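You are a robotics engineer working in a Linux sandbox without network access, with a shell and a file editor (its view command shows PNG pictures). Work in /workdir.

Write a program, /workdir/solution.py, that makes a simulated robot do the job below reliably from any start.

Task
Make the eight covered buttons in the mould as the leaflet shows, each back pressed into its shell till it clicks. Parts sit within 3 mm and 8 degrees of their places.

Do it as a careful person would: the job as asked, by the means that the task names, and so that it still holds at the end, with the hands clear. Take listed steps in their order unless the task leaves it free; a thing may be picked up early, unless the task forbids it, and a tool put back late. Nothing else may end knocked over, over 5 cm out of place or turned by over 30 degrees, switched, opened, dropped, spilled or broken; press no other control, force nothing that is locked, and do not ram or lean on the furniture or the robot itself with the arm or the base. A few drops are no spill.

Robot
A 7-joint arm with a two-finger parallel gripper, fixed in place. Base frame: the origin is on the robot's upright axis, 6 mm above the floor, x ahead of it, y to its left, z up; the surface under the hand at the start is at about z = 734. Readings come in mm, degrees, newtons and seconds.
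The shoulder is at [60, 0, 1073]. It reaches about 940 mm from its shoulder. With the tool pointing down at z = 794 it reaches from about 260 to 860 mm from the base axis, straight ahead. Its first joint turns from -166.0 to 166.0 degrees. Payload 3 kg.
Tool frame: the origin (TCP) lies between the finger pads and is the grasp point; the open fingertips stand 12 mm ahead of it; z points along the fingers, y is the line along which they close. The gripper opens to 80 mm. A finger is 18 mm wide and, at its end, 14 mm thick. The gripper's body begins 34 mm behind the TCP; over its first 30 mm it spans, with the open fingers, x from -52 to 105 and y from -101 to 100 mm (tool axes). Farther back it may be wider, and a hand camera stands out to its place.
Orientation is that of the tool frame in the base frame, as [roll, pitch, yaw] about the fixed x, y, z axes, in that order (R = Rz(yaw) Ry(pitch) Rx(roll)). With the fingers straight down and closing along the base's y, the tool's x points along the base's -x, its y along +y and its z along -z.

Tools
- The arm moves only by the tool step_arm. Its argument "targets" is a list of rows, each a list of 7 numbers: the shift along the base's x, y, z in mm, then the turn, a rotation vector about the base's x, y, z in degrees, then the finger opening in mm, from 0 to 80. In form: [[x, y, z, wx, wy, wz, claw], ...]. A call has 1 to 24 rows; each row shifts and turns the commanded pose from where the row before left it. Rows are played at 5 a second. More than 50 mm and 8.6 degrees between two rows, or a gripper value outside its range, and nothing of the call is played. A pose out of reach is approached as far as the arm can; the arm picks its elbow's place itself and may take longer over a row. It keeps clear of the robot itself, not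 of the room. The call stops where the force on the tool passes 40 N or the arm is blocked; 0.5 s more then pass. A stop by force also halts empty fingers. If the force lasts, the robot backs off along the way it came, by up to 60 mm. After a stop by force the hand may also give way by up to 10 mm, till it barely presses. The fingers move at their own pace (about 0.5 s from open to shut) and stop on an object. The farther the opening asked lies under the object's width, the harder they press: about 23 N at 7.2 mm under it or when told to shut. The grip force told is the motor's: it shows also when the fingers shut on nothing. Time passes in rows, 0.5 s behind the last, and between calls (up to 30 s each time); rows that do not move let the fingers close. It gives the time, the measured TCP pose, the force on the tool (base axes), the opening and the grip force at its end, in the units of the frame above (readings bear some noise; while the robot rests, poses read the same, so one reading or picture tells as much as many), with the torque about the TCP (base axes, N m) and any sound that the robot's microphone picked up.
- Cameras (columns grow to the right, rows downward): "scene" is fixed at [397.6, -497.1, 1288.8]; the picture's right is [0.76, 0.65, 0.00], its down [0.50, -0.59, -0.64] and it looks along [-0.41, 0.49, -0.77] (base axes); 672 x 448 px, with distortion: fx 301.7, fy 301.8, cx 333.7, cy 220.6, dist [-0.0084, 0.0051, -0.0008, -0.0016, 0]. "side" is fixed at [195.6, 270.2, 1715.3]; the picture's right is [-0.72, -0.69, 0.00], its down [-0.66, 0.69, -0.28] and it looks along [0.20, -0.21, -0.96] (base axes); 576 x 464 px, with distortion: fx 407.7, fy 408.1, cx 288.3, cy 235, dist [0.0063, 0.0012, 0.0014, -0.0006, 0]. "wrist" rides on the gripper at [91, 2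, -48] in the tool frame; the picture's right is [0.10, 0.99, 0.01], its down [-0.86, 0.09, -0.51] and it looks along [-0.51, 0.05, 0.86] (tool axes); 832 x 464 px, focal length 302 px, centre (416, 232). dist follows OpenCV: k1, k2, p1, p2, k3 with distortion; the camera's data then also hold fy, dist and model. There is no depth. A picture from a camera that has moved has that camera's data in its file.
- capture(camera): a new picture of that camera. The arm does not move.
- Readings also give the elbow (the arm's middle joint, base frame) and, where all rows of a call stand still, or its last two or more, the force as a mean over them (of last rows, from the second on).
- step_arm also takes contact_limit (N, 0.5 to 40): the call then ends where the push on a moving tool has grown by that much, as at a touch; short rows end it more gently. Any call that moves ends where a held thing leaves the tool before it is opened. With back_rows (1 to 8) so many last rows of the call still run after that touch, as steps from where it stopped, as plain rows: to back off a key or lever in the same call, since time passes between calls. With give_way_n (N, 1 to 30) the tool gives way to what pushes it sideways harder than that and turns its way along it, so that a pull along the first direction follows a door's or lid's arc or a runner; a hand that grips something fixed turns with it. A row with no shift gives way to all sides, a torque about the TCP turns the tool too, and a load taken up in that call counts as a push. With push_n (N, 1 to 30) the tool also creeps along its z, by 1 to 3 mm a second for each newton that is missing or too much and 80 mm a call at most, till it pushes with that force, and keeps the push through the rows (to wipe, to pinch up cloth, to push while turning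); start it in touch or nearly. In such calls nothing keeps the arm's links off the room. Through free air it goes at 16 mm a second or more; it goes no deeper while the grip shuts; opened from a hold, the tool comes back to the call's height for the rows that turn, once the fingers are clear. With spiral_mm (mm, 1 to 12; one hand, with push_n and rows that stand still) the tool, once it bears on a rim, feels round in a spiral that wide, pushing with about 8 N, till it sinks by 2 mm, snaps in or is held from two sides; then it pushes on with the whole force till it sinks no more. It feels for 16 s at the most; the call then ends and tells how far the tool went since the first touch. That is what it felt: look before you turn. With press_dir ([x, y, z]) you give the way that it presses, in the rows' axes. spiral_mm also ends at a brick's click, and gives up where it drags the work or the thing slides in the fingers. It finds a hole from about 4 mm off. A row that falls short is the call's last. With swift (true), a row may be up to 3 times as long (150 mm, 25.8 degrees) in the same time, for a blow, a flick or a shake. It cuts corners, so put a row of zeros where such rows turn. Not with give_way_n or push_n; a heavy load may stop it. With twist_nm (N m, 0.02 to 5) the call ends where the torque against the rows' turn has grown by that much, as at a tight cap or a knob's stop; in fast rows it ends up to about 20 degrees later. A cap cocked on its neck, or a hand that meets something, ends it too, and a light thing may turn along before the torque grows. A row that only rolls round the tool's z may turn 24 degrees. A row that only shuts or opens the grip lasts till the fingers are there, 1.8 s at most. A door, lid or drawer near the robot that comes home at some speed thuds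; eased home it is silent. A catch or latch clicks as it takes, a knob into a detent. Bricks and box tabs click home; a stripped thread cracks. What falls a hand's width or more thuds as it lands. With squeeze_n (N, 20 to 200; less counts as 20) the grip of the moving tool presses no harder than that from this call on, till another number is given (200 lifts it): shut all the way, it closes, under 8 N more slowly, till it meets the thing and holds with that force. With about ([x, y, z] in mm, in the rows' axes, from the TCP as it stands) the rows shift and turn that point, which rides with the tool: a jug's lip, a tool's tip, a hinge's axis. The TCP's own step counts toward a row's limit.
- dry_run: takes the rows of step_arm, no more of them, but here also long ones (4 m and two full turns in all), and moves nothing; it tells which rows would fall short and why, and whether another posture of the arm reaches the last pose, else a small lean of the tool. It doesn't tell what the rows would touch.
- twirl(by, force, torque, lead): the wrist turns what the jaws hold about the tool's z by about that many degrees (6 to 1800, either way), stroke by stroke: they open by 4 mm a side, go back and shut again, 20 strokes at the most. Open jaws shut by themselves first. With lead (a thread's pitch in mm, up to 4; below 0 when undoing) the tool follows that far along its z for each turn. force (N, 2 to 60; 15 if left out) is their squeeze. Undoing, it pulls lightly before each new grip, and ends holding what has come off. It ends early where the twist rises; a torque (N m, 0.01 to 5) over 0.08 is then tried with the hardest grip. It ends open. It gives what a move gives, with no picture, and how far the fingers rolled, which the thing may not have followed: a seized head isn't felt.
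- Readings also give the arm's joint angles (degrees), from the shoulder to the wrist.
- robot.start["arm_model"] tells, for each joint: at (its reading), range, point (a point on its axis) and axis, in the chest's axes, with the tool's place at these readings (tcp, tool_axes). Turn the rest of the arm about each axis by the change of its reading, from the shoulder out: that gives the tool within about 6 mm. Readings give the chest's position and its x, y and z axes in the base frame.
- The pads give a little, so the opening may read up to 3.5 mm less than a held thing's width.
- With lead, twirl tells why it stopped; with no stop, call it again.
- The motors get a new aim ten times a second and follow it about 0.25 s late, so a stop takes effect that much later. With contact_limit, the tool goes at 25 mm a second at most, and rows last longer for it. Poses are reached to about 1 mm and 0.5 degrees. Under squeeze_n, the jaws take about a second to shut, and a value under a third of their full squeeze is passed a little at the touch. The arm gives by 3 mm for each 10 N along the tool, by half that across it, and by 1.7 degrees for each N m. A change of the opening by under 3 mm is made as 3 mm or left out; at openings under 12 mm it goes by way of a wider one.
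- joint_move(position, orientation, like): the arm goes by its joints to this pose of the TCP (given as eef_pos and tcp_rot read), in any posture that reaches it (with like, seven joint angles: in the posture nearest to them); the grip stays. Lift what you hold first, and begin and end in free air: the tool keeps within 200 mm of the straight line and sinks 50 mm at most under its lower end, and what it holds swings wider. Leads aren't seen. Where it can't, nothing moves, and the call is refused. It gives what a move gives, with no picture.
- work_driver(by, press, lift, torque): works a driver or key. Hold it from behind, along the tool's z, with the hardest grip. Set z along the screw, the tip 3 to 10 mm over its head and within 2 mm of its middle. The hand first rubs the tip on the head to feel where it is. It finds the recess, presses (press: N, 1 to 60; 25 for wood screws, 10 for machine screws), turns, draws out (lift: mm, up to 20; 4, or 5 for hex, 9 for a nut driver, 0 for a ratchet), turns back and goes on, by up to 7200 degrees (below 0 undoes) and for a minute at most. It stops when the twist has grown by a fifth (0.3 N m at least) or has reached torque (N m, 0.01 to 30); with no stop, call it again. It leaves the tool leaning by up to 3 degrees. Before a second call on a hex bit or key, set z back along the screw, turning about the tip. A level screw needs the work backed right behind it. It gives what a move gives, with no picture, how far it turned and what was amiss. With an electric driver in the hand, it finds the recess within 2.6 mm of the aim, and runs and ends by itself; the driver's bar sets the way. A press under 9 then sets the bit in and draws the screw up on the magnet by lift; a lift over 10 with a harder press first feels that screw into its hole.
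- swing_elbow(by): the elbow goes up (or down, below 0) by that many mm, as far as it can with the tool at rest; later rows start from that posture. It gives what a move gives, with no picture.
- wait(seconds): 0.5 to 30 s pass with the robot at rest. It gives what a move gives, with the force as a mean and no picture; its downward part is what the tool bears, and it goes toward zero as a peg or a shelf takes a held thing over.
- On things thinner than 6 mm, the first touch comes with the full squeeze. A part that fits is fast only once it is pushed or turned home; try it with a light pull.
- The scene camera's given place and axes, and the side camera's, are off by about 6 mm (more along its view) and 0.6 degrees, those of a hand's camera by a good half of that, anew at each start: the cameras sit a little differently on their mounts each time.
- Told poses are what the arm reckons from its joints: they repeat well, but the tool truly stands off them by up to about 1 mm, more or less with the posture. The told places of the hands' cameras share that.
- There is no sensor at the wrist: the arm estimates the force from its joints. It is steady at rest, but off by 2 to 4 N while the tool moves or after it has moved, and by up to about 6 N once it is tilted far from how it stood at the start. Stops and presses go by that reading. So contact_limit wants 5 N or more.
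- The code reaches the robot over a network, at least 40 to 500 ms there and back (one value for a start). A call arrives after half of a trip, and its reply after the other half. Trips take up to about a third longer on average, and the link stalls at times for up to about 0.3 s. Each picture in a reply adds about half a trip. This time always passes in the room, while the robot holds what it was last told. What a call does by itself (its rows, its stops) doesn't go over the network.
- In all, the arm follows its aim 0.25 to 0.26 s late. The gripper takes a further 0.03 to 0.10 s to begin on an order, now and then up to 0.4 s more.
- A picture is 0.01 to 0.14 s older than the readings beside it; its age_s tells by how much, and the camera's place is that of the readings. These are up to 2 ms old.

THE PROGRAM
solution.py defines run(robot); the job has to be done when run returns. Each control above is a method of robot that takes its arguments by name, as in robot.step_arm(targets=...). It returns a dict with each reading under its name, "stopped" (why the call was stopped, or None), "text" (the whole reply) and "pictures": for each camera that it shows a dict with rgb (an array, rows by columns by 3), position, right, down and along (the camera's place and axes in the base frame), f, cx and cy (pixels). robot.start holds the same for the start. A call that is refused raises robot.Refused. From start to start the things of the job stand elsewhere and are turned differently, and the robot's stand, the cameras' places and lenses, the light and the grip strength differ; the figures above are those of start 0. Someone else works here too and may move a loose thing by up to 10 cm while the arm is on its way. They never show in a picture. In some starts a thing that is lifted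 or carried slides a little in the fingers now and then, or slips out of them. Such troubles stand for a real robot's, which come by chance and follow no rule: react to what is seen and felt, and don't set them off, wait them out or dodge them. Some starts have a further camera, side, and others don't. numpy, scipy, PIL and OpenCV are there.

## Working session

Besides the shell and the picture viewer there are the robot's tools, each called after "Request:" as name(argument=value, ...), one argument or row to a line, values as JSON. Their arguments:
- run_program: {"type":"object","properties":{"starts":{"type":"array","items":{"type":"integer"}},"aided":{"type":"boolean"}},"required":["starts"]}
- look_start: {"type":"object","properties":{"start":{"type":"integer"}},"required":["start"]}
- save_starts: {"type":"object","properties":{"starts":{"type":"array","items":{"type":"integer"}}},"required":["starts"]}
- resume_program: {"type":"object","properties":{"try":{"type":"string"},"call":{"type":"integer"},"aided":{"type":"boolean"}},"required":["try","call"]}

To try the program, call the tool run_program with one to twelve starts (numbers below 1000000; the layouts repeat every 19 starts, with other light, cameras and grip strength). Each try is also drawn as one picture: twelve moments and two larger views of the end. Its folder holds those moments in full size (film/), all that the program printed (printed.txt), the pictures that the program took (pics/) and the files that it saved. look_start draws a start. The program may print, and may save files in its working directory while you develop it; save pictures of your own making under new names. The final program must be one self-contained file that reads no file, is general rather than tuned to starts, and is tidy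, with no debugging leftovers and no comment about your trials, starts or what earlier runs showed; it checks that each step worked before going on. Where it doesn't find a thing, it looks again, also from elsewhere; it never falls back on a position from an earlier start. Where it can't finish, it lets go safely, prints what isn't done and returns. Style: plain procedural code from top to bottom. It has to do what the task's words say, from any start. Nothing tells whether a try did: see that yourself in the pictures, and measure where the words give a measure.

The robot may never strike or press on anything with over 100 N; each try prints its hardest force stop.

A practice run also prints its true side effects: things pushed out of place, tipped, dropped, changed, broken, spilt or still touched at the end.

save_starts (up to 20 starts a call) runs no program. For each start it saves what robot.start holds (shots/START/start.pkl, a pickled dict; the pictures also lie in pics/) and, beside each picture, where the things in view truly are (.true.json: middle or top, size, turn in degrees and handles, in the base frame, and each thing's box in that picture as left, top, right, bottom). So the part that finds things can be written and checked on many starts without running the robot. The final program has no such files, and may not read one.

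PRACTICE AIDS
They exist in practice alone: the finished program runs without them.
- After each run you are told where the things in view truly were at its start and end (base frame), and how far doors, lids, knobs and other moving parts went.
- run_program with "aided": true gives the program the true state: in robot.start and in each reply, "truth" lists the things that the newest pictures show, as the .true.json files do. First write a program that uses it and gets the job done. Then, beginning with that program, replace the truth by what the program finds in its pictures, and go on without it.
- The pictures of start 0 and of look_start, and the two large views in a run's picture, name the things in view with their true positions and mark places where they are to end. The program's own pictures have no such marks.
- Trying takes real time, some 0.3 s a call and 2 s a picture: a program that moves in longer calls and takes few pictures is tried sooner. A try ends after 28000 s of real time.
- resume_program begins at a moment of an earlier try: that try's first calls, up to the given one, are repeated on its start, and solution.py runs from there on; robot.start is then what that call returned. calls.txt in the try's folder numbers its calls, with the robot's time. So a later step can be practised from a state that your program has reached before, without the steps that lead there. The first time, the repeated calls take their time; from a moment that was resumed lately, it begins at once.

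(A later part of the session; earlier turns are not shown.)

```bash
cd /workdir; cat > dev.py <<'EOF'
import pickle, json, glob, os
import numpy as np, cv2
def truth(i):
    th={}
    for c in ['scene','wrist','side']:
        p=f'/workdir/shots/{i}/pics/000_{c}.true.json'
        if os.path.exists(p):
            for t in json.load(open(p))['things']:
                th[(t['name'],tuple(t['centre']))]=t
    return sorted(th.values(), key=lambda t:(t['name'],t['centre']))
def start(i): return pickle.load(open(f'/workdir/shots/{i}/start.pkl','rb'))
def loadpic(path):
    d=json.load(open(path.replace('.png','.json')))
    d={k:(np.array(v) if isinstance(v,list) else v) for k,v in d.items()}
    d['rgb']=cv2.imread(path)[:,:,::-1].copy()
    return d
def grid(ims,n,name):
    h=max(i.shape[0] for i in ims); w=max(i.shape[1] for i in ims)
    out=np.zeros(((len(ims)+n-1)//n*h,n*w,3),np.uint8)
    for k,i in enumerate(ims):
        if i.ndim==2: i=np.dstack([i]*3)
        out[k//n*h:k//n*h+i.shape[0],k%n*w:k%n*w+i.shape[1]]=np.clip(i,0,255)
    cv2.imwrite('/workdir/pics/'+name,out[:,:,::-1])
EOF
python -c "
from dev import *
from scipy.spatial.transform import Rotation as Rot
for i in (0,19,38,1,20,39,2,21,3,22):
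    s=start(i); print(i,s['eef_pos'],list(s['pictures']),[(t['centre'],t['yaw'],t['size'][0]) for t in truth(i)][:4])
for i in list(range(23))+[38,39]:
    s=start(i); p=s['pictures']['wrist']; R=Rot.from_euler('xyz',s['tcp_rot'],degrees=True).as_matrix()
    print(i,np.round(R.T@(p['position']-s['eef_pos']),1),np.round(R.T@p['along'],3),np.round(R.T@p['right'],3),p['f'],p['cx'],p['cy'],p.get('dist'),s['joint angles'],s['pictures']['scene']['position'])
grid([start(i)['pictures']['scene']['rgb'] for i in range(1,13)],3,'t.png')
grid([start(i)['pictures']['wrist']['rgb'] for i in (0,19,38,1,20,39)],2,'u.png')
"
```

```text
0 [346.0, -212.5, 1081.6] ['scene', 'wrist', 'side'] [([309.0, -224.0, 741.0], -41.0, 33.0), ([538.0, 130.0, 741.0], -30.0, 33.0), ([542.0, -175.0, 741.0], -162.0, 33.0), ([228.0, -297.0, 740.0], -133.0, 36.0)]
19 [440.3, 212.8, 1028.0] ['scene', 'wrist', 'side'] [([309.0, -224.0, 741.0], -41.0, 33.0), ([538.0, 130.0, 741.0], -30.0, 33.0), ([542.0, -175.0, 741.0], -162.0, 33.0), ([228.0, -297.0, 740.0], -133.0, 36.0)]
38 [334.9, -350.5, 993.3] ['scene', 'wrist', 'side'] [([309.0, -224.0, 741.0], -41.0, 33.0), ([538.0, 130.0, 741.0], -30.0, 33.0), ([542.0, -175.0, 741.0], -162.0, 33.0), ([228.0, -297.0, 740.0], -133.0, 36.0)]
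1 [480.4, 67.4, 1063.5] ['scene', 'wrist', 'side'] [([201.0, 361.0, 747.0], 108.0, 32.0), ([441.0, 125.0, 747.0], 28.0, 32.0), ([584.0, 350.0, 747.0], 151.0, 32.0), ([225.0, 649.0, 745.0], -80.0, 36.0)]
20 [-59.8, 406.2, 1003.7] ['scene', 'wrist', 'side'] [([201.0, 361.0, 747.0], 108.0, 32.0), ([441.0, 125.0, 747.0], 28.0, 32.0), ([584.0, 351.0, 747.0], 151.0, 32.0), ([225.0, 649.0, 745.0], -80.0, 36.0)]
39 [350.1, 364.7, 1086.1] ['scene', 'wrist', 'side'] [([201.0, 361.0, 747.0], 108.0, 32.0), ([441.0, 125.0, 747.0], 28.0, 32.0), ([584.0, 350.0, 747.0], 151.0, 32.0), ([225.0, 649.0, 745.0], -80.0, 36.0)]
2 [353.7, -343.3, 1036.8] ['scene', 'wrist', 'side'] [([221.0, -341.0, 753.0], 54.0, 32.0), ([283.0, -429.0, 753.0], -80.0, 32.0), ([392.0, 15.0, 753.0], -107.0, 32.0), ([429.0, -124.0, 751.0], -122.0, 35.0)]
21 [186.8, -457.8, 1061.5] ['scene', 'wrist', 'side'] [([221.0, -341.0, 753.0], 54.0, 32.0), ([283.0, -429.0, 753.0], -80.0, 32.0), ([392.0, 16.0, 753.0], -107.0, 32.0), ([429.0, -124.0, 751.0], -122.0, 35.0)]
3 [470.1, 221.2, 1056.4] ['scene', 'wrist', 'side'] [([172.0, 508.0, 742.0], 125.0, 33.0), ([548.0, 117.0, 742.0], -21.0, 33.0), ([638.0, 336.0, 742.0], -61.0, 33.0), ([380.0, 677.0, 740.0], -16.0, 37.0)]
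22 [476.0, 93.5, 1007.0] ['scene', 'wrist', 'side'] [([172.0, 508.0, 742.0], 125.0, 33.0), ([548.0, 117.0, 742.0], -21.0, 33.0), ([638.0, 336.0, 742.0], -61.0, 33.0), ([380.0, 677.0, 740.0], -16.0, 37.0)]
0 [ 91.8   2.7 -47.8] [-0.506  0.045  0.862] [0.102 0.995 0.008] 301.7 416.0 232.0 None [-31.1, -35.2, -5.0, 150.5, -3.2, 64.6, -33.8] [ 397.6 -497.1 1288.8]
1 [ 91.9   2.6 -53.2] [-0.567 -0.068  0.821] [-0.095  0.995  0.016] 325.9 416.0 232.0 None [8.6, -20.5, 0.5, 141.6, 0.2, 59.0, 8.9] [ 397.9 -645.5 1456.3]
2 [ 87.4   0.6 -51.9] [-0.521  0.012  0.853] [-0.054  0.997 -0.047] 303.3 416.0 232.0 None [-47.6, -14.1, -1.8, 139.6, -0.5, 54.4, -49.0] [ 397.8  496.3 1300.6]
3 [ 86.1   4.9 -50.8] [-0.564 -0.05   0.824] [-0.067  0.998  0.015] 269.1 416.0 232.0 None [37.5, -13.1, -8.8, 135.3, -2.3, 57.7, 30.2] [ 223.1 -497.4 1449.7]
4 [ 95.5  -1.  -51.2] [-0.583  0.022  0.812] [0.055 0.998 0.012] 272.8 416.0 232.0 None [47.2, 0.8, 0.5, 130.6, 0.0, 48.6, 47.7] [  53.2  647.2 1300.6]
5 [ 94.6  -0.2 -53.2] [-0.571 -0.039  0.82 ] [-0.04   0.999  0.02 ] 301.0 416.0 232.0 None [18.5, -35.8, 0.3, 150.6, 0.2, 65.2, 18.8] [ 221.6 -495.4 1291.8]
6 [ 85.3  -3.5 -48.2] [-0.493  0.015  0.87 ] [-0.054  0.997 -0.048] 299.4 416.0 232.0 None [53.9, -47.6, -31.6, 154.2, -24.2, 70.6, 39.9] [  50.9  496.6 1450.6]
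7 [ 84.2   0.7 -47.3] [-0.563  0.061  0.824] [ 0.05   0.998 -0.04 ] 299.5 416.0 232.0 None [26.0, -34.7, -3.4, 152.4, -2.2, 62.3, 24.1] [  60.8 -493.2 1295.6]
8 [ 90.   -3.3 -50.1] [-0.616  0.069  0.785] [ 0.032  0.998 -0.063] 302.5 416.0 232.0 None [20.0, -16.6, 0.2, 150.0, 0.1, 46.6, 20.1] [ 221.4 -646.8 1458.8]
9 [ 92.1   4.2 -51.7] [-0.621 -0.017  0.783] [-0.064  0.998 -0.029] 327.0 416.0 232.0 None [3.3, -11.2, -0.1, 142.0, 0.0, 49.2, 3.3] [  52.7 -646.7 1300.7]
10 [ 93.7  -4.4 -52.4] [-0.572  0.029  0.82 ] [ 0.04   0.999 -0.007] 287.7 416.0 232.0 None [43.2, -11.1, 0.3, 142.2, 0.1, 48.9, 43.5] [  53.2  501.4 1304. ]
11 [ 87.6   5.1 -47.5] [-0.607  0.012  0.795] [0.075 0.996 0.042] 310.5 416.0 232.0 None [-2.5, -36.1, -0.8, 158.0, -0.4, 58.2, -2.9] [  55.  -647.  1308.4]
12 [ 86.7   2.7 -49.8] [-0.58  -0.035  0.814] [0.041 0.996 0.073] 281.1 416.0 232.0 None [-7.9, -28.7, -28.9, 147.7, -15.7, 58.9, -25.5] [ 398.2  645.1 1306.2]
13 [ 87.7   6.1 -51. ] [-0.622  0.055  0.781] [ 0.061  0.998 -0.022] 286.1 416.0 232.0 None [-15.6, -26.2, -10.4, 142.5, -5.1, 63.4, -22.7] [  54.4 -499.2 1304.5]
14 [ 93.4  -1.6 -49.6] [-0.555  0.009  0.832] [0.081 0.996 0.044] 333.2 416.0 232.0 None [66.2, -8.1, 22.7, 128.0, 3.6, 59.5, 86.9] [ 397.8  648.  1302.5]
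15 [ 83.4  -0.4 -47. ] [-0.613  0.054  0.788] [-0.038  0.995 -0.097] 327.6 416.0 232.0 None [43.0, -7.6, 0.0, 127.1, 0.0, 60.5, 43.0] [ 223.3 -646.5 1302.3]
16 [ 92.5  -2.3 -50. ] [-0.523  0.005  0.852] [0.044 0.999 0.021] 294.6 416.0 232.0 None [40.2, -16.7, 0.1, 141.8, 0.0, 54.8, 40.3] [ 398.7  499.4 1457.9]
17 [ 88.8   0.7 -51.3] [-0.516 -0.004  0.857] [0.055 0.998 0.038] 326.0 416.0 232.0 None [19.5, -2.9, -20.3, 134.4, -1.3, 48.5, 0.0] [ 222.6 -496.8 1285.2]
18 [ 86.8   5.6 -50.2] [-0.58  -0.034  0.814] [-0.027  0.999  0.022] 291.5 416.0 232.0 None [43.2, -17.5, 0.0, 140.1, 0.0, 57.3, 43.2] [  54.7  647.  1292.1]
19 [ 93.6   4.3 -48.4] [-0.611  0.067  0.789] [ 0.106  0.994 -0.001] 301.2 416.0 232.0 None [28.6, -16.1, 0.6, 143.0, 0.2, 53.2, 29.1] [  50.   646.2 1448.8]
20 [ 85.2  -1.4 -50. ] [-0.514 -0.044  0.857] [0.015 0.998 0.06 ] 272.2 416.0 232.0 None [74.2, -19.0, 32.2, 146.8, 13.1, 50.2, 96.5] [ 399.4 -646.3 1455. ]
21 [ 86.2  -5.5 -50.4] [-0.613  0.034  0.789] [-0.007  0.999 -0.048] 324.7 416.0 232.0 None [-72.8, -11.7, -1.6, 133.2, -0.4, 58.5, -74.2] [ 401.9  495.1 1301.9]
22 [ 90.7  -4.9 -52.6] [-0.502  0.016  0.865] [0.088 0.996 0.032] 321.8 416.0 232.0 None [12.4, -16.0, 0.3, 146.3, 0.1, 49.7, 12.6] [  54.   648.7 1289.9]
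38 [ 90.2  -5.2 -52.7] [-0.526 -0.019  0.85 ] [-0.015  1.     0.013] 298.9 416.0 232.0 None [-50.5, -11.3, -1.4, 143.8, -0.5, 47.6, -51.5] [ 398.5  497.4 1448.3]
39 [ 88.3  -3.5 -50.9] [-0.537 -0.006  0.844] [0.054 0.998 0.042] 273.1 416.0 232.0 None [51.4, -14.6, 0.1, 132.5, 0.1, 62.2, 51.5] [ 398.4 -644.6 1458. ]
```

View /workdir/pics/t.png

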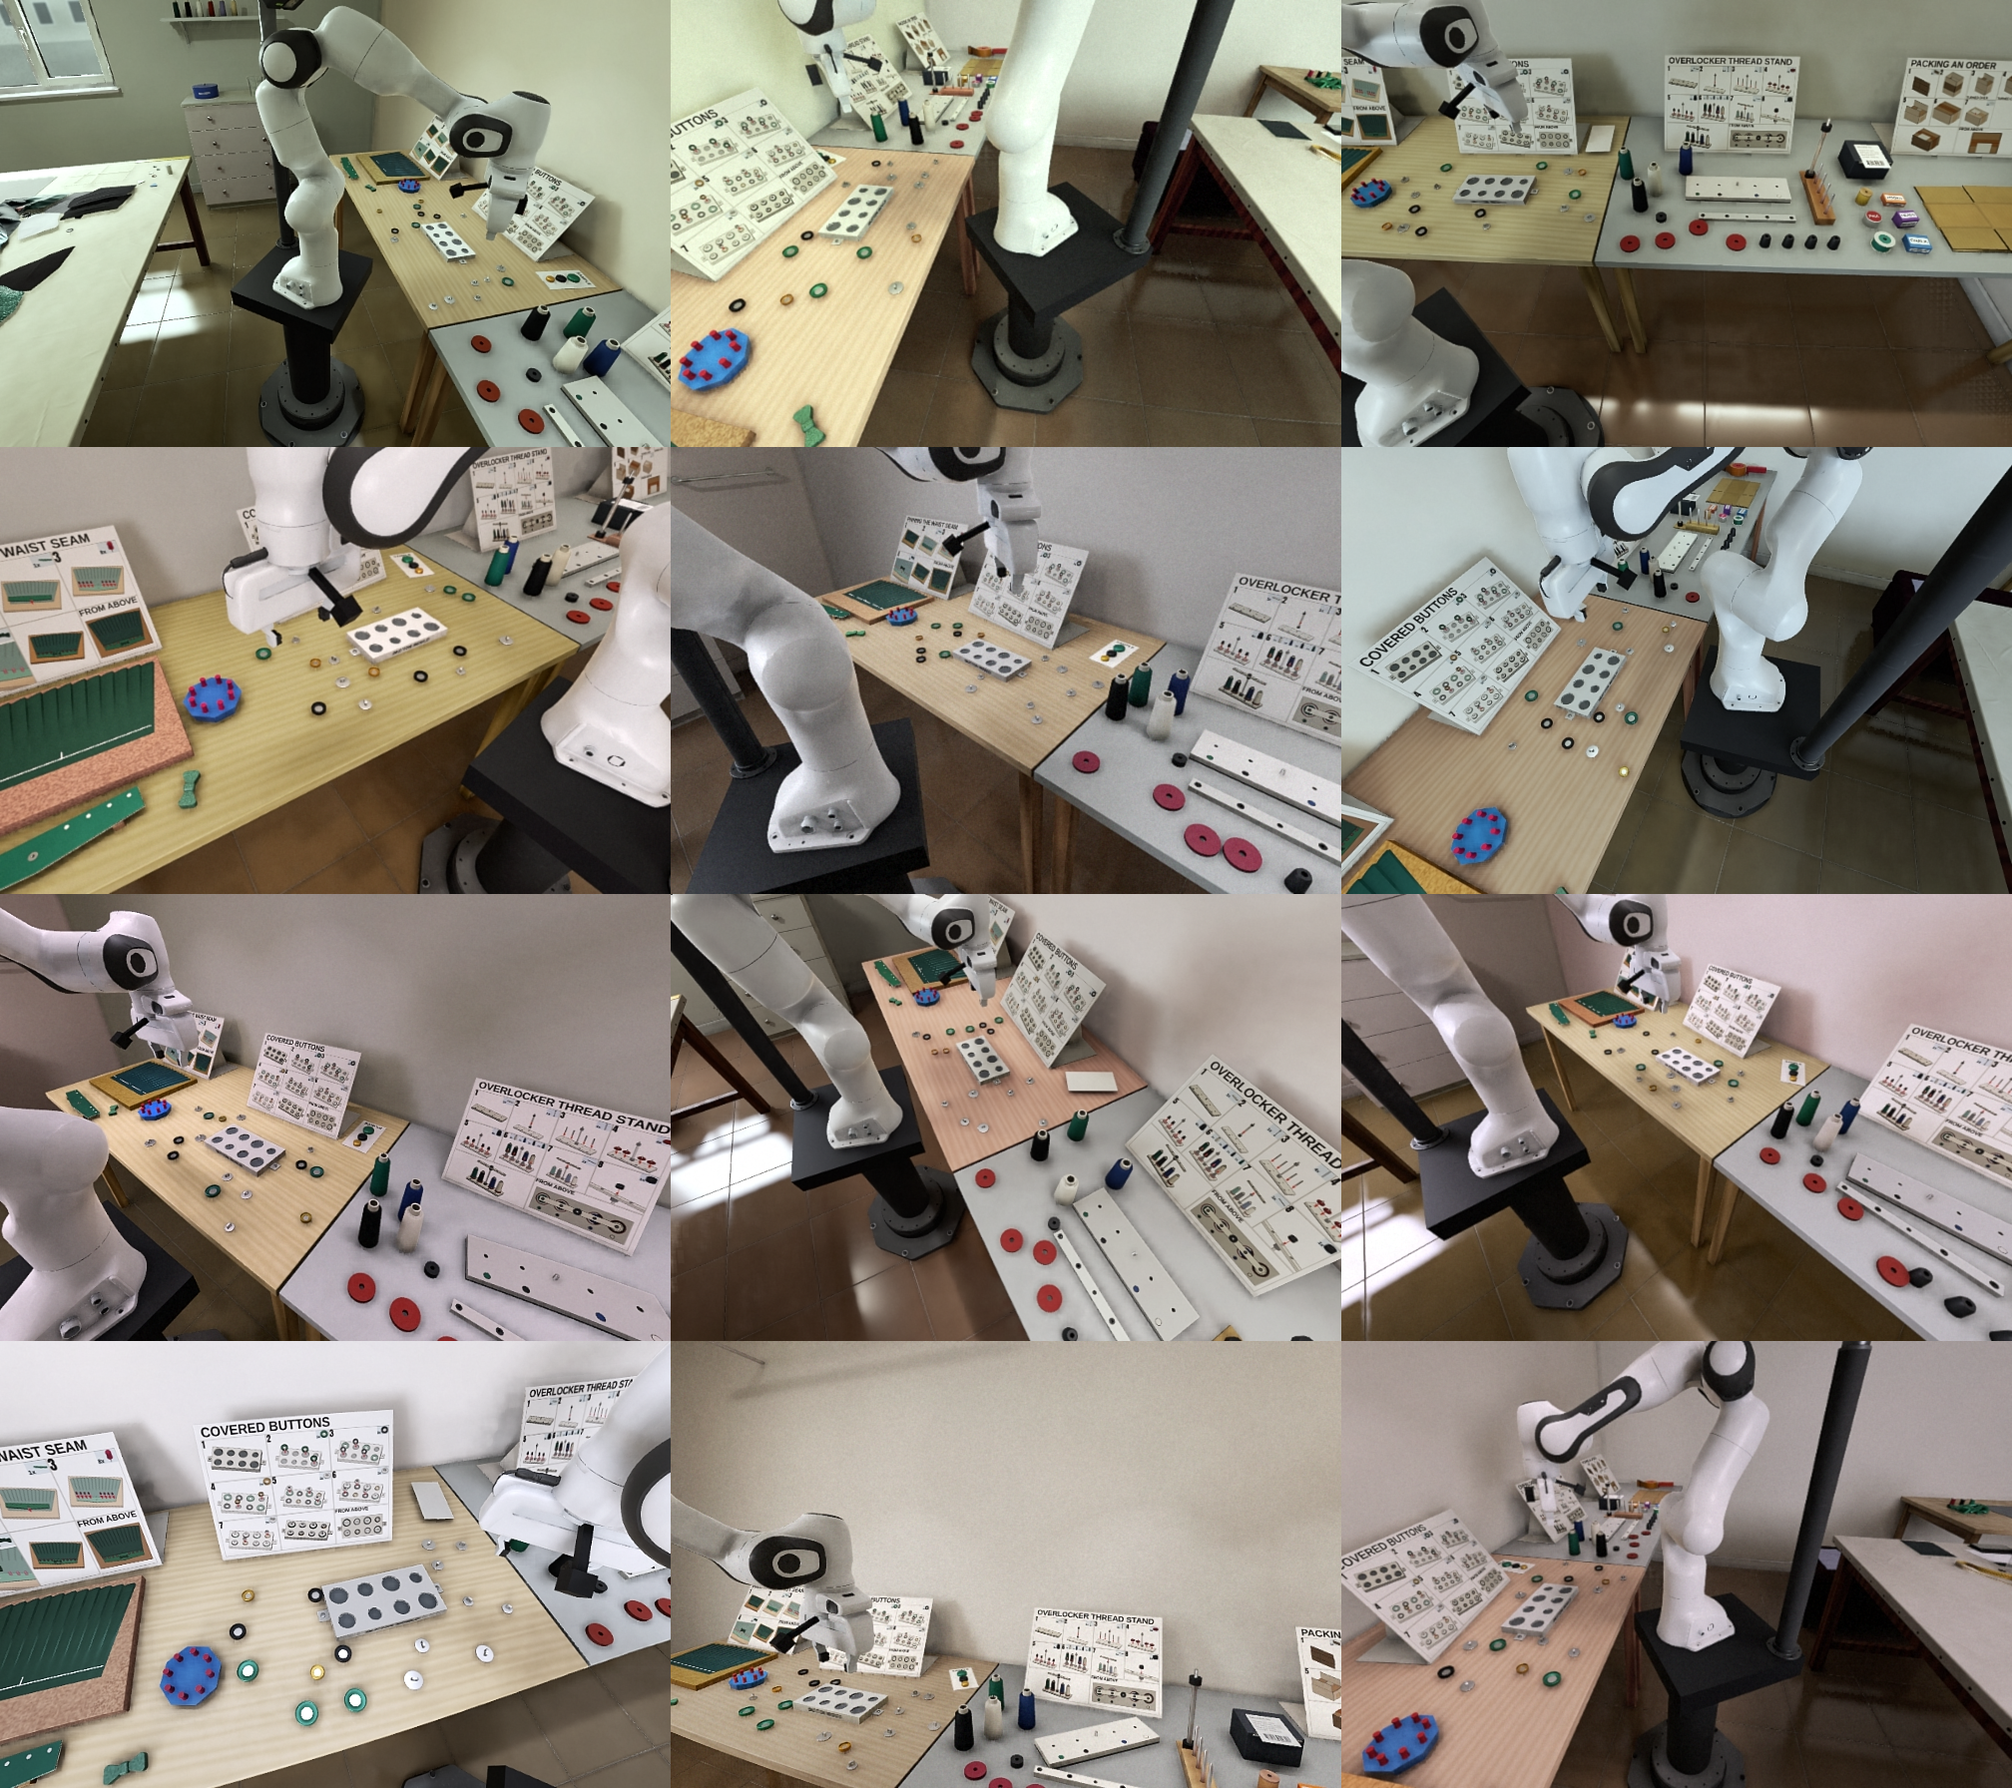

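```bash
cd /workdir; cat > geo.py <<'EOF'
import numpy as np, cv2
from scipy.spatial.transform import Rotation as Rot
from scipy.optimize import least_squares
from scipy import ndimage as ndi
def mkview(p):
    A=np.array([p['right'],p['down'],p['along']],float).T
    u,_,vt=np.linalg.svd(A)
    return dict(rgb=p['rgb'].astype(np.float32),pos=np.array(p['position'],float),R=u@vt,f=p['f'],c=np.array([p['cx']-.5,p['cy']-.5]))
def project(v,P):
    q=(np.asarray(P,float)-v['pos'])@v['R']
    return q[...,:2]/np.maximum(q[...,2:],1e-3)*v['f']+v['c']
def on_plane(v,uv,z):
    uv=np.asarray(uv,float)
    d=np.concatenate([(uv-v['c'])/v['f'],np.ones(uv.shape[:-1]+(1,))],-1)@v['R'].T
    return v['pos']+d*((z-v['pos'][2])/d[...,2])[...,None]
def sample(v,P,img=None):
    uv=np.clip(project(v,P),-1e4,1e4).astype(np.float32)
    return cv2.remap(v['rgb'] if img is None else img,uv[...,0],uv[...,1],cv2.INTER_LINEAR)
def top_view(v,c,z,hx,hy,res,yaw=0):
    a,b=np.meshgrid(np.arange(-hx,hx+1e-6,res),np.arange(-hy,hy+1e-6,res),indexing='ij')
    co,si=np.cos(np.radians(yaw)),np.sin(np.radians(yaw))
    P=np.stack([c[0]+a*co-b*si,c[1]+a*si+b*co,np.full_like(a,z,dtype=float)],-1)
    return sample(v,P),P
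EOF
python -c "
from dev import *; from geo import *
def L(n): return mkview(pickle.load(open(f'runs/002_start0/{n}.pkl','rb'))['pictures']['wrist'])
for z in (752,756,760,764):
  ims=[]
  for n in 'de':
    im,P=top_view(L(n),(450,-25),z,100,160,.25)
    g=im.mean(2); cl=cv2.morphologyEx(g,cv2.MORPH_CLOSE,np.ones((201,201)))
    m=(g/(cl+1)<.72).astype(np.uint8)
    nn,lab,st,ce=cv2.connectedComponentsWithStats(m)
    out=[]
    for k in range(1,nn):
        if 4000<st[k,4]<30000 and abs(st[k,2]/st[k,3]-1)<.2: out.append((*P[lab==k].mean(0)[:2],2*np.sqrt(st[k,4]/np.pi)*.25))
    print(z,n,np.round(sorted(out,key=lambda o:o[1]),1).tolist())
    ims.append(im)
  if z==756: grid(ims,1,'t.png')
"
```

```text
752 d [[469.6, -117.8, 27.8], [413.2, -113.2, 39.0], [474.2, -61.2, 39.3], [417.7, -56.7, 33.4], [478.6, -4.7, 33.5], [422.1, -0.2, 28.1], [483.0, 51.7, 39.4], [426.4, 56.2, 34.0]]
752 e [[533.0, -164.7, 19.6], [470.7, -119.2, 27.4], [413.6, -114.8, 39.0], [475.5, -62.1, 39.8], [418.0, -57.7, 34.0], [480.1, -4.7, 34.5], [422.5, -0.4, 28.6], [484.6, 52.7, 40.4], [427.1, 57.0, 34.6]]
756 d [[468.3, -116.5, 27.3], [412.8, -111.9, 38.4], [472.8, -60.8, 38.6], [417.2, -56.4, 32.9], [477.2, -5.2, 33.0], [421.6, -0.9, 27.6], [481.5, 50.2, 38.8], [425.8, 54.7, 33.4]]
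756 e [[528.4, -160.7, 19.2], [468.2, -116.6, 26.5], [412.7, -112.4, 37.8], [472.7, -61.3, 38.6], [417.1, -57.0, 32.9], [477.3, -5.7, 33.4], [421.4, -1.6, 27.7], [481.6, 49.9, 39.2], [425.9, 54.1, 33.5]]
760 d [[467.0, -115.2, 26.9], [412.4, -110.7, 37.7], [471.5, -60.4, 38.1], [416.8, -56.1, 32.3], [475.7, -5.7, 32.4], [421.1, -1.4, 27.1], [480.0, 48.8, 38.2], [425.2, 53.2, 32.9]]
760 e [[523.7, -156.6, 18.3], [465.6, -114.0, 25.7], [412.0, -109.9, 36.6], [470.0, -60.5, 37.4], [416.1, -56.3, 31.9], [474.4, -6.7, 32.3], [420.4, -2.7, 26.8], [478.5, 47.0, 37.9], [424.7, 51.1, 32.4]]
764 d [[465.7, -113.8, 26.6], [412.1, -109.4, 37.2], [470.1, -60.1, 37.7], [416.3, -55.7, 31.8], [474.2, -6.2, 32.1], [420.6, -2.0, 26.7], [478.4, 47.4, 37.5], [424.6, 51.7, 32.4]]
764 e [[463.0, -111.4, 24.8], [411.2, -107.4, 35.4], [467.2, -59.7, 36.2], [415.2, -55.7, 30.8], [471.5, -7.8, 31.2], [419.3, -3.9, 25.9], [475.5, 44.2, 36.6], [423.5, 48.2, 31.3], [489.3, 99.4, 47.6]]
```

View /workdir/pics/t.png

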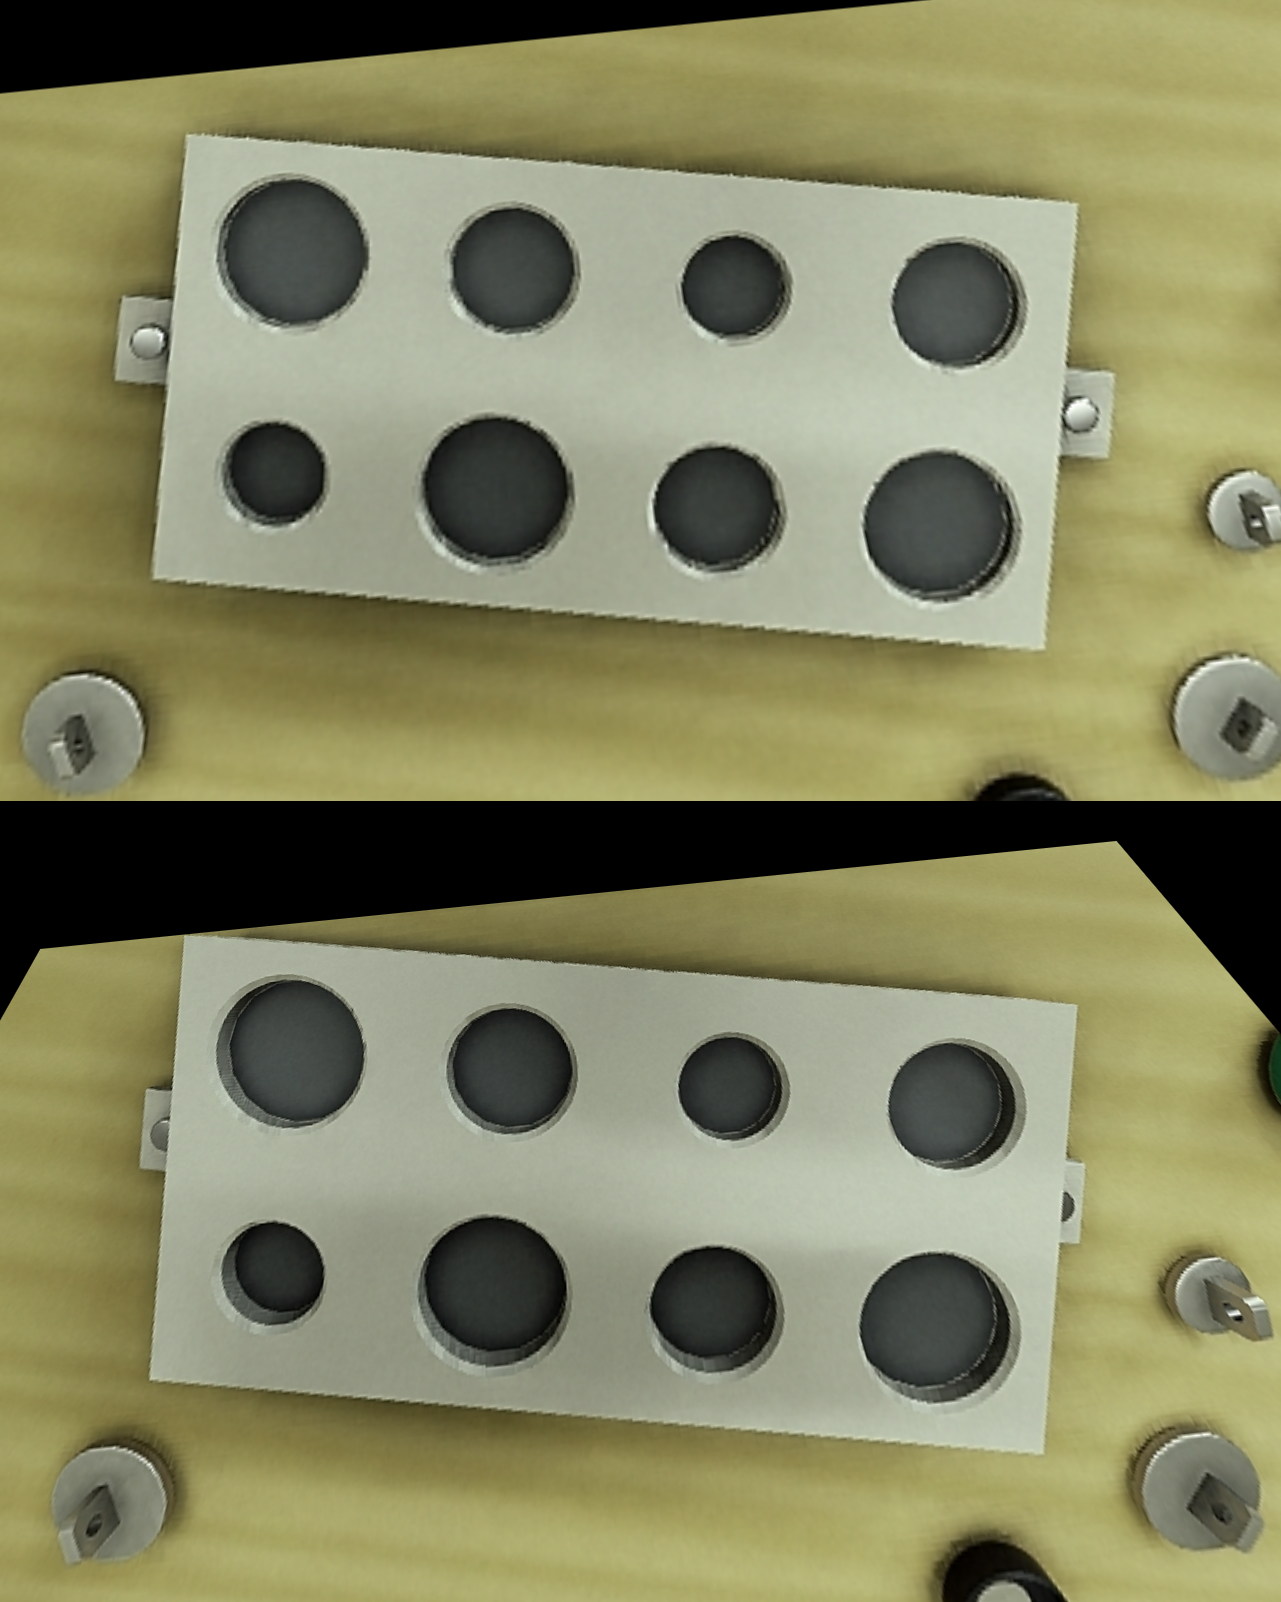

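```bash
cd /workdir; cat > mouldf.py <<'EOF'
PITCH = 58.0
SHELL_R = np.array([19.0, 16.0, 13.0])
WELL_XY = np.array([(a, b) for a in (-.5, .5) for b in (-1.5, -.5, .5, 1.5)]) * PITCH
WELL_SIZE = np.array([0, 1, 2, 1, 2, 0, 1, 0])
def spot_mould(v, z):
    foot = v['pos'][:2] + 250 * v['R'][:2, 2] / np.linalg.norm(v['R'][:2, 2])
    im, P = top_view(v, foot, z, 520, 520, 1.5)
    g = im.mean(2)
    ratio = g / (cv2.morphologyEx(g, cv2.MORPH_CLOSE, np.ones((35, 35))) + 1)
    blobs = []
    for level in (.62, .74, .84):
        for c in cv2.findContours((ratio < level).astype(np.uint8), cv2.RETR_LIST, cv2.CHAIN_APPROX_NONE)[0]:
            area = cv2.contourArea(c)
            (b, a), r = cv2.minEnclosingCircle(c)
            if 6 < r < 20 and area > .72 * np.pi * r * r and ratio[int(a), int(b)] < level:
                p = complex(*(P[0, 0, :2] + 1.5 * np.array([a, b])))
                if all(abs(p - q) > 10 for q, _ in blobs):
                    blobs.append((p, 1.5 * np.sqrt(area / np.pi) + .75))
    if len(blobs) < 6:
        return None
    at, rad = np.array([b[0] for b in blobs]), np.array([b[1] for b in blobs])
    model = WELL_XY @ [1, 1j]
    best = None
    for p in at:
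        for q in at[(abs(at - p) > .75 * PITCH) & (abs(at - p) < 1.3 * PITCH)]:
            for k in (0, 1, 2, 4, 5, 6):
                turn = (q - p) / (1j * PITCH)
                gap = abs((p + (model - model[k]) * turn)[:, None] - at)
                hit, near = gap.min(1) < 8, gap.argmin(1)
                if hit.sum() < 6:
                    continue
                (turn, mid), *_ = np.linalg.lstsq(np.c_[model[hit], np.ones(hit.sum())], at[near[hit]], rcond=None)
                miss = abs(mid + model[hit] * turn - at[near[hit]]).mean()
                size = rad[near[hit]] / abs(turn) - SHELL_R[WELL_SIZE[hit]] - 1
                score = hit.sum() - miss - 2 * size.std()
                if miss < 2 and size.std() < 1.2 and abs(size.mean()) < 3 and (best is None or score > best['score']):
                    best = dict(score=score, n=hit.sum(), xy=np.array([mid.real, mid.imag]), z=z, yaw=np.degrees(np.angle(turn)), scale=abs(turn), px=project(v, np.c_[at[near].real, at[near].imag, np.full(8, z)]), hit=hit, miss=miss, size=size)
    return best
EOF
python -c "
from dev import *; from geo import *
exec(open('mouldf.py').read())
import time
for i in list(range(23))+[38,39]:
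    t=time.time();m=spot_mould(mkview(start(i)['pictures']['wrist']),763)
    print(i,None if m is None else (m['n'],m['xy'].round(),round(m['yaw']),round(m['scale'],3),round(m['miss'],2),m['size'].mean().round(2),m['size'].std().round(2)),round(time.time()-t,2))
"
```

```text
0 (np.int64(8), array([443., -33.]), -5, np.float64(0.945), np.float64(0.26), np.float64(-0.37), np.float64(0.12)) 1.19
1 None 0.32
2 (np.int64(8), array([ 407., -291.]), -38, np.float64(0.946), np.float64(0.25), np.float64(-0.4), np.float64(0.12)) 0.29
3 (np.int64(7), array([433., 434.]), 38, np.float64(0.937), np.float64(0.32), np.float64(-0.65), np.float64(0.1)) 0.11
4 (np.int64(8), array([484.,  39.]), -12, np.float64(0.941), np.float64(0.42), np.float64(-1.6), np.float64(0.28)) 0.28
5 (np.int64(8), array([410., 404.]), 31, np.float64(0.934), np.float64(0.39), np.float64(-0.59), np.float64(0.1)) 1.09
6 (np.int64(8), array([463., 108.]), -5, np.float64(0.944), np.float64(0.3), np.float64(-1.04), np.float64(0.13)) 0.88
7 (np.int64(8), array([501.,  57.]), -3, np.float64(1.015), np.float64(0.46), np.float64(-0.47), np.float64(0.09)) 0.65
8 (np.int64(8), array([433., 129.]), 6, np.float64(0.931), np.float64(0.21), np.float64(-0.41), np.float64(0.13)) 0.54
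9 (np.int64(8), array([633.,   7.]), 3, np.float64(0.981), np.float64(0.31), np.float64(-0.89), np.float64(0.09)) 0.24
10 (np.int64(8), array([381., 511.]), 38, np.float64(1.096), np.float64(0.18), np.float64(-0.72), np.float64(0.1)) 0.28
11 (np.int64(8), array([586., 309.]), 13, np.float64(1.097), np.float64(0.42), np.float64(-1.25), np.float64(0.15)) 0.2
12 (np.int64(8), array([ 425., -232.]), -31, np.float64(1.109), np.float64(0.38), np.float64(-0.54), np.float64(0.16)) 0.35
13 (np.int64(8), array([ 493., -171.]), -33, np.float64(0.935), np.float64(0.33), np.float64(-0.31), np.float64(0.11)) 0.29
14 (np.int64(6), array([423., 322.]), 31, np.float64(0.977), np.float64(0.42), np.float64(-2.13), np.float64(0.18)) 0.28
15 None 0.52
16 (np.int64(8), array([452., 422.]), 58, np.float64(0.923), np.float64(0.33), np.float64(-0.81), np.float64(0.09)) 0.9
17 None 0.34
18 (np.int64(8), array([542., 108.]), 2, np.float64(0.997), np.float64(0.24), np.float64(-1.36), np.float64(0.18)) 0.71
19 (np.int64(8), array([443., -26.]), -4, np.float64(0.927), np.float64(0.26), np.float64(-0.64), np.float64(0.15)) 0.61
20 (np.int64(8), array([376., 426.]), 37, np.float64(0.938), np.float64(0.6), np.float64(-2.16), np.float64(0.27)) 0.78
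21 (np.int64(8), array([ 415., -293.]), -38, np.float64(0.943), np.float64(0.41), np.float64(-1.11), np.float64(0.24)) 0.64
22 None 0.77
38 (np.int64(8), array([441., -44.]), -5, np.float64(0.927), np.float64(0.3), np.float64(-1.18), np.float64(0.16)) 0.57
39 (np.int64(8), array([380., 430.]), 37, np.float64(0.959), np.float64(0.22), np.float64(-0.71), np.float64(0.1)) 0.13
```

```bash
cd /workdir; cat > motion.py <<'EOF'
import pickle
S = {}
def wrap(a, period=360.0):
    return (a + period / 2) % period - period / 2
def heading(deg):
    return np.array([np.cos(np.radians(deg)), np.sin(np.radians(deg))])
def bearing(p):
    return np.degrees(np.arctan2(p[1], p[0]))
def rot_of(r): return Rot.from_euler('xyz', r['tcp_rot'], degrees=True).as_matrix()
def down(yaw, pitch=0.0):
    return Rot.from_euler('yz', [pitch, yaw], degrees=True).as_matrix() @ np.diag([-1.0, 1, -1])
def brief(r):
    return ' '.join(f'{k[:5]}={r.get(k)}' for k in ('time','eef_pos','tcp_rot','wrist_force','opening','finger_force','stopped'))+' '+str({k:v for k,v in r.items() if k not in ('stopped', 'text', 'time', 'eef_pos', 'tcp_rot', 'wrist_force', 'ft_torque', 'opening', 'finger_force', 'joint angles', 'elbow', "joints allow a turn about the tool's z of", 'chest position', 'chest axes', 'truth', 'pictures')})
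def play(robot, rows, **kw):
    for k in range(0, len(rows), 24):
        S['r'] = r = robot.step_arm(targets=[[float(x) for x in row] for row in rows[k:k+24]], **kw)
        if r['stopped']: break
    print('   ', brief(r))
    return r
def begin(robot):
    S['r'] = robot.start; S['p'] = np.array(robot.start['eef_pos']); S['R'] = rot_of(robot.start)
def move(robot, p, yaw, claw, pitch=0, step=45, tail=0, **kw):
    p = np.array(p, float); p0, R0 = S['p'], S['R']
    y0 = bearing(R0[:2, 1]) - 90
    q0 = np.degrees(np.arcsin(R0[2, 0]))
    y0 = bearing(p0) + 45 + wrap(y0 - bearing(p0) - 45)
    y1 = bearing(p) + 45 + wrap(yaw - bearing(p) - 45)
    n = int(max(1, np.ceil(np.linalg.norm(p - p0) / step), np.ceil(np.hypot(y1 - y0, pitch - q0) / 8)))
    rows = []
    for t in np.arange(1, n + 1) / n:
        pk, Rk = p0 + t * (p - p0), down(y0 + t * (y1 - y0), q0 + t * (pitch - q0))
        rows.append([*(pk - S['p']), *Rot.from_matrix(Rk @ S['R'].T).as_rotvec(degrees=True), claw])
        S['p'], S['R'] = pk, Rk
    print('move', np.round(p, 1), round(yaw, 1), end='')
    return play(robot, rows + [[0] * 6 + [claw]] * tail, **kw)
def snap(robot, name, cam='wrist'):
    r = robot.capture(camera=cam)
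    r['reading'] = S['r']
    pickle.dump(r, open(name + '.pkl', 'wb'))
    return r
EOF
cat geo.py mouldf.py motion.py > solution.py; cat >> solution.py <<'EOF'
def run(robot):
    begin(robot)
    m = spot_mould(mkview(robot.start['pictures']['wrist']), 763)
    p = S['p']; az = bearing(p)
    move(robot, [*(420 * heading(az)), 1080], az, 80)
    for az in (15, -35, 60):
        if m is None:
            move(robot, [*(400 * heading(az)), 1080], az, 80)
            m = spot_mould(mkview(snap(robot, f'search{az}')['pictures']['wrist']), 763)
    def cam(name, u, v, h, yaw, pitch=0):
        yaw += m['yaw']
        c = np.r_[m['xy'] + u * heading(m['yaw']) + v * heading(m['yaw'] + 90), m['z'] + h]
        move(robot, c - down(yaw, pitch) @ [90, 0, -50], yaw, 80, pitch, tail=1)
        return snap(robot, name)
    move(robot, [*(420 * heading((az + bearing(m['xy'])) / 2)), 1060], m['yaw'], 80)
    r = cam('s0', -130, 0, 290, 0, 15)
    th = r['truth']['things'] if isinstance(r['truth'], dict) else r['truth']
    z = min(t['foot_top_z'][0] for t in th) + 23
    m = spot_mould(mkview(r['pictures']['wrist']), z)
    print(m)
    cam('s1', -130, 260, 280, 0, 15)
    cam('s2', -130, -260, 280, 0, 15)
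    cam('leaf', -60, 0, 300, 0, -25)
    cam('c0', -75, 0, 130, 0)
    cam('c1', -20, 130, 140, -75)
    cam('c2', -30, 0, 170, 0, 20)
    cam('c3', 0, -140, 200, 90)
    cam('c4', 0, -100, 110, 90)
EOF
```

```text
(no output)
```

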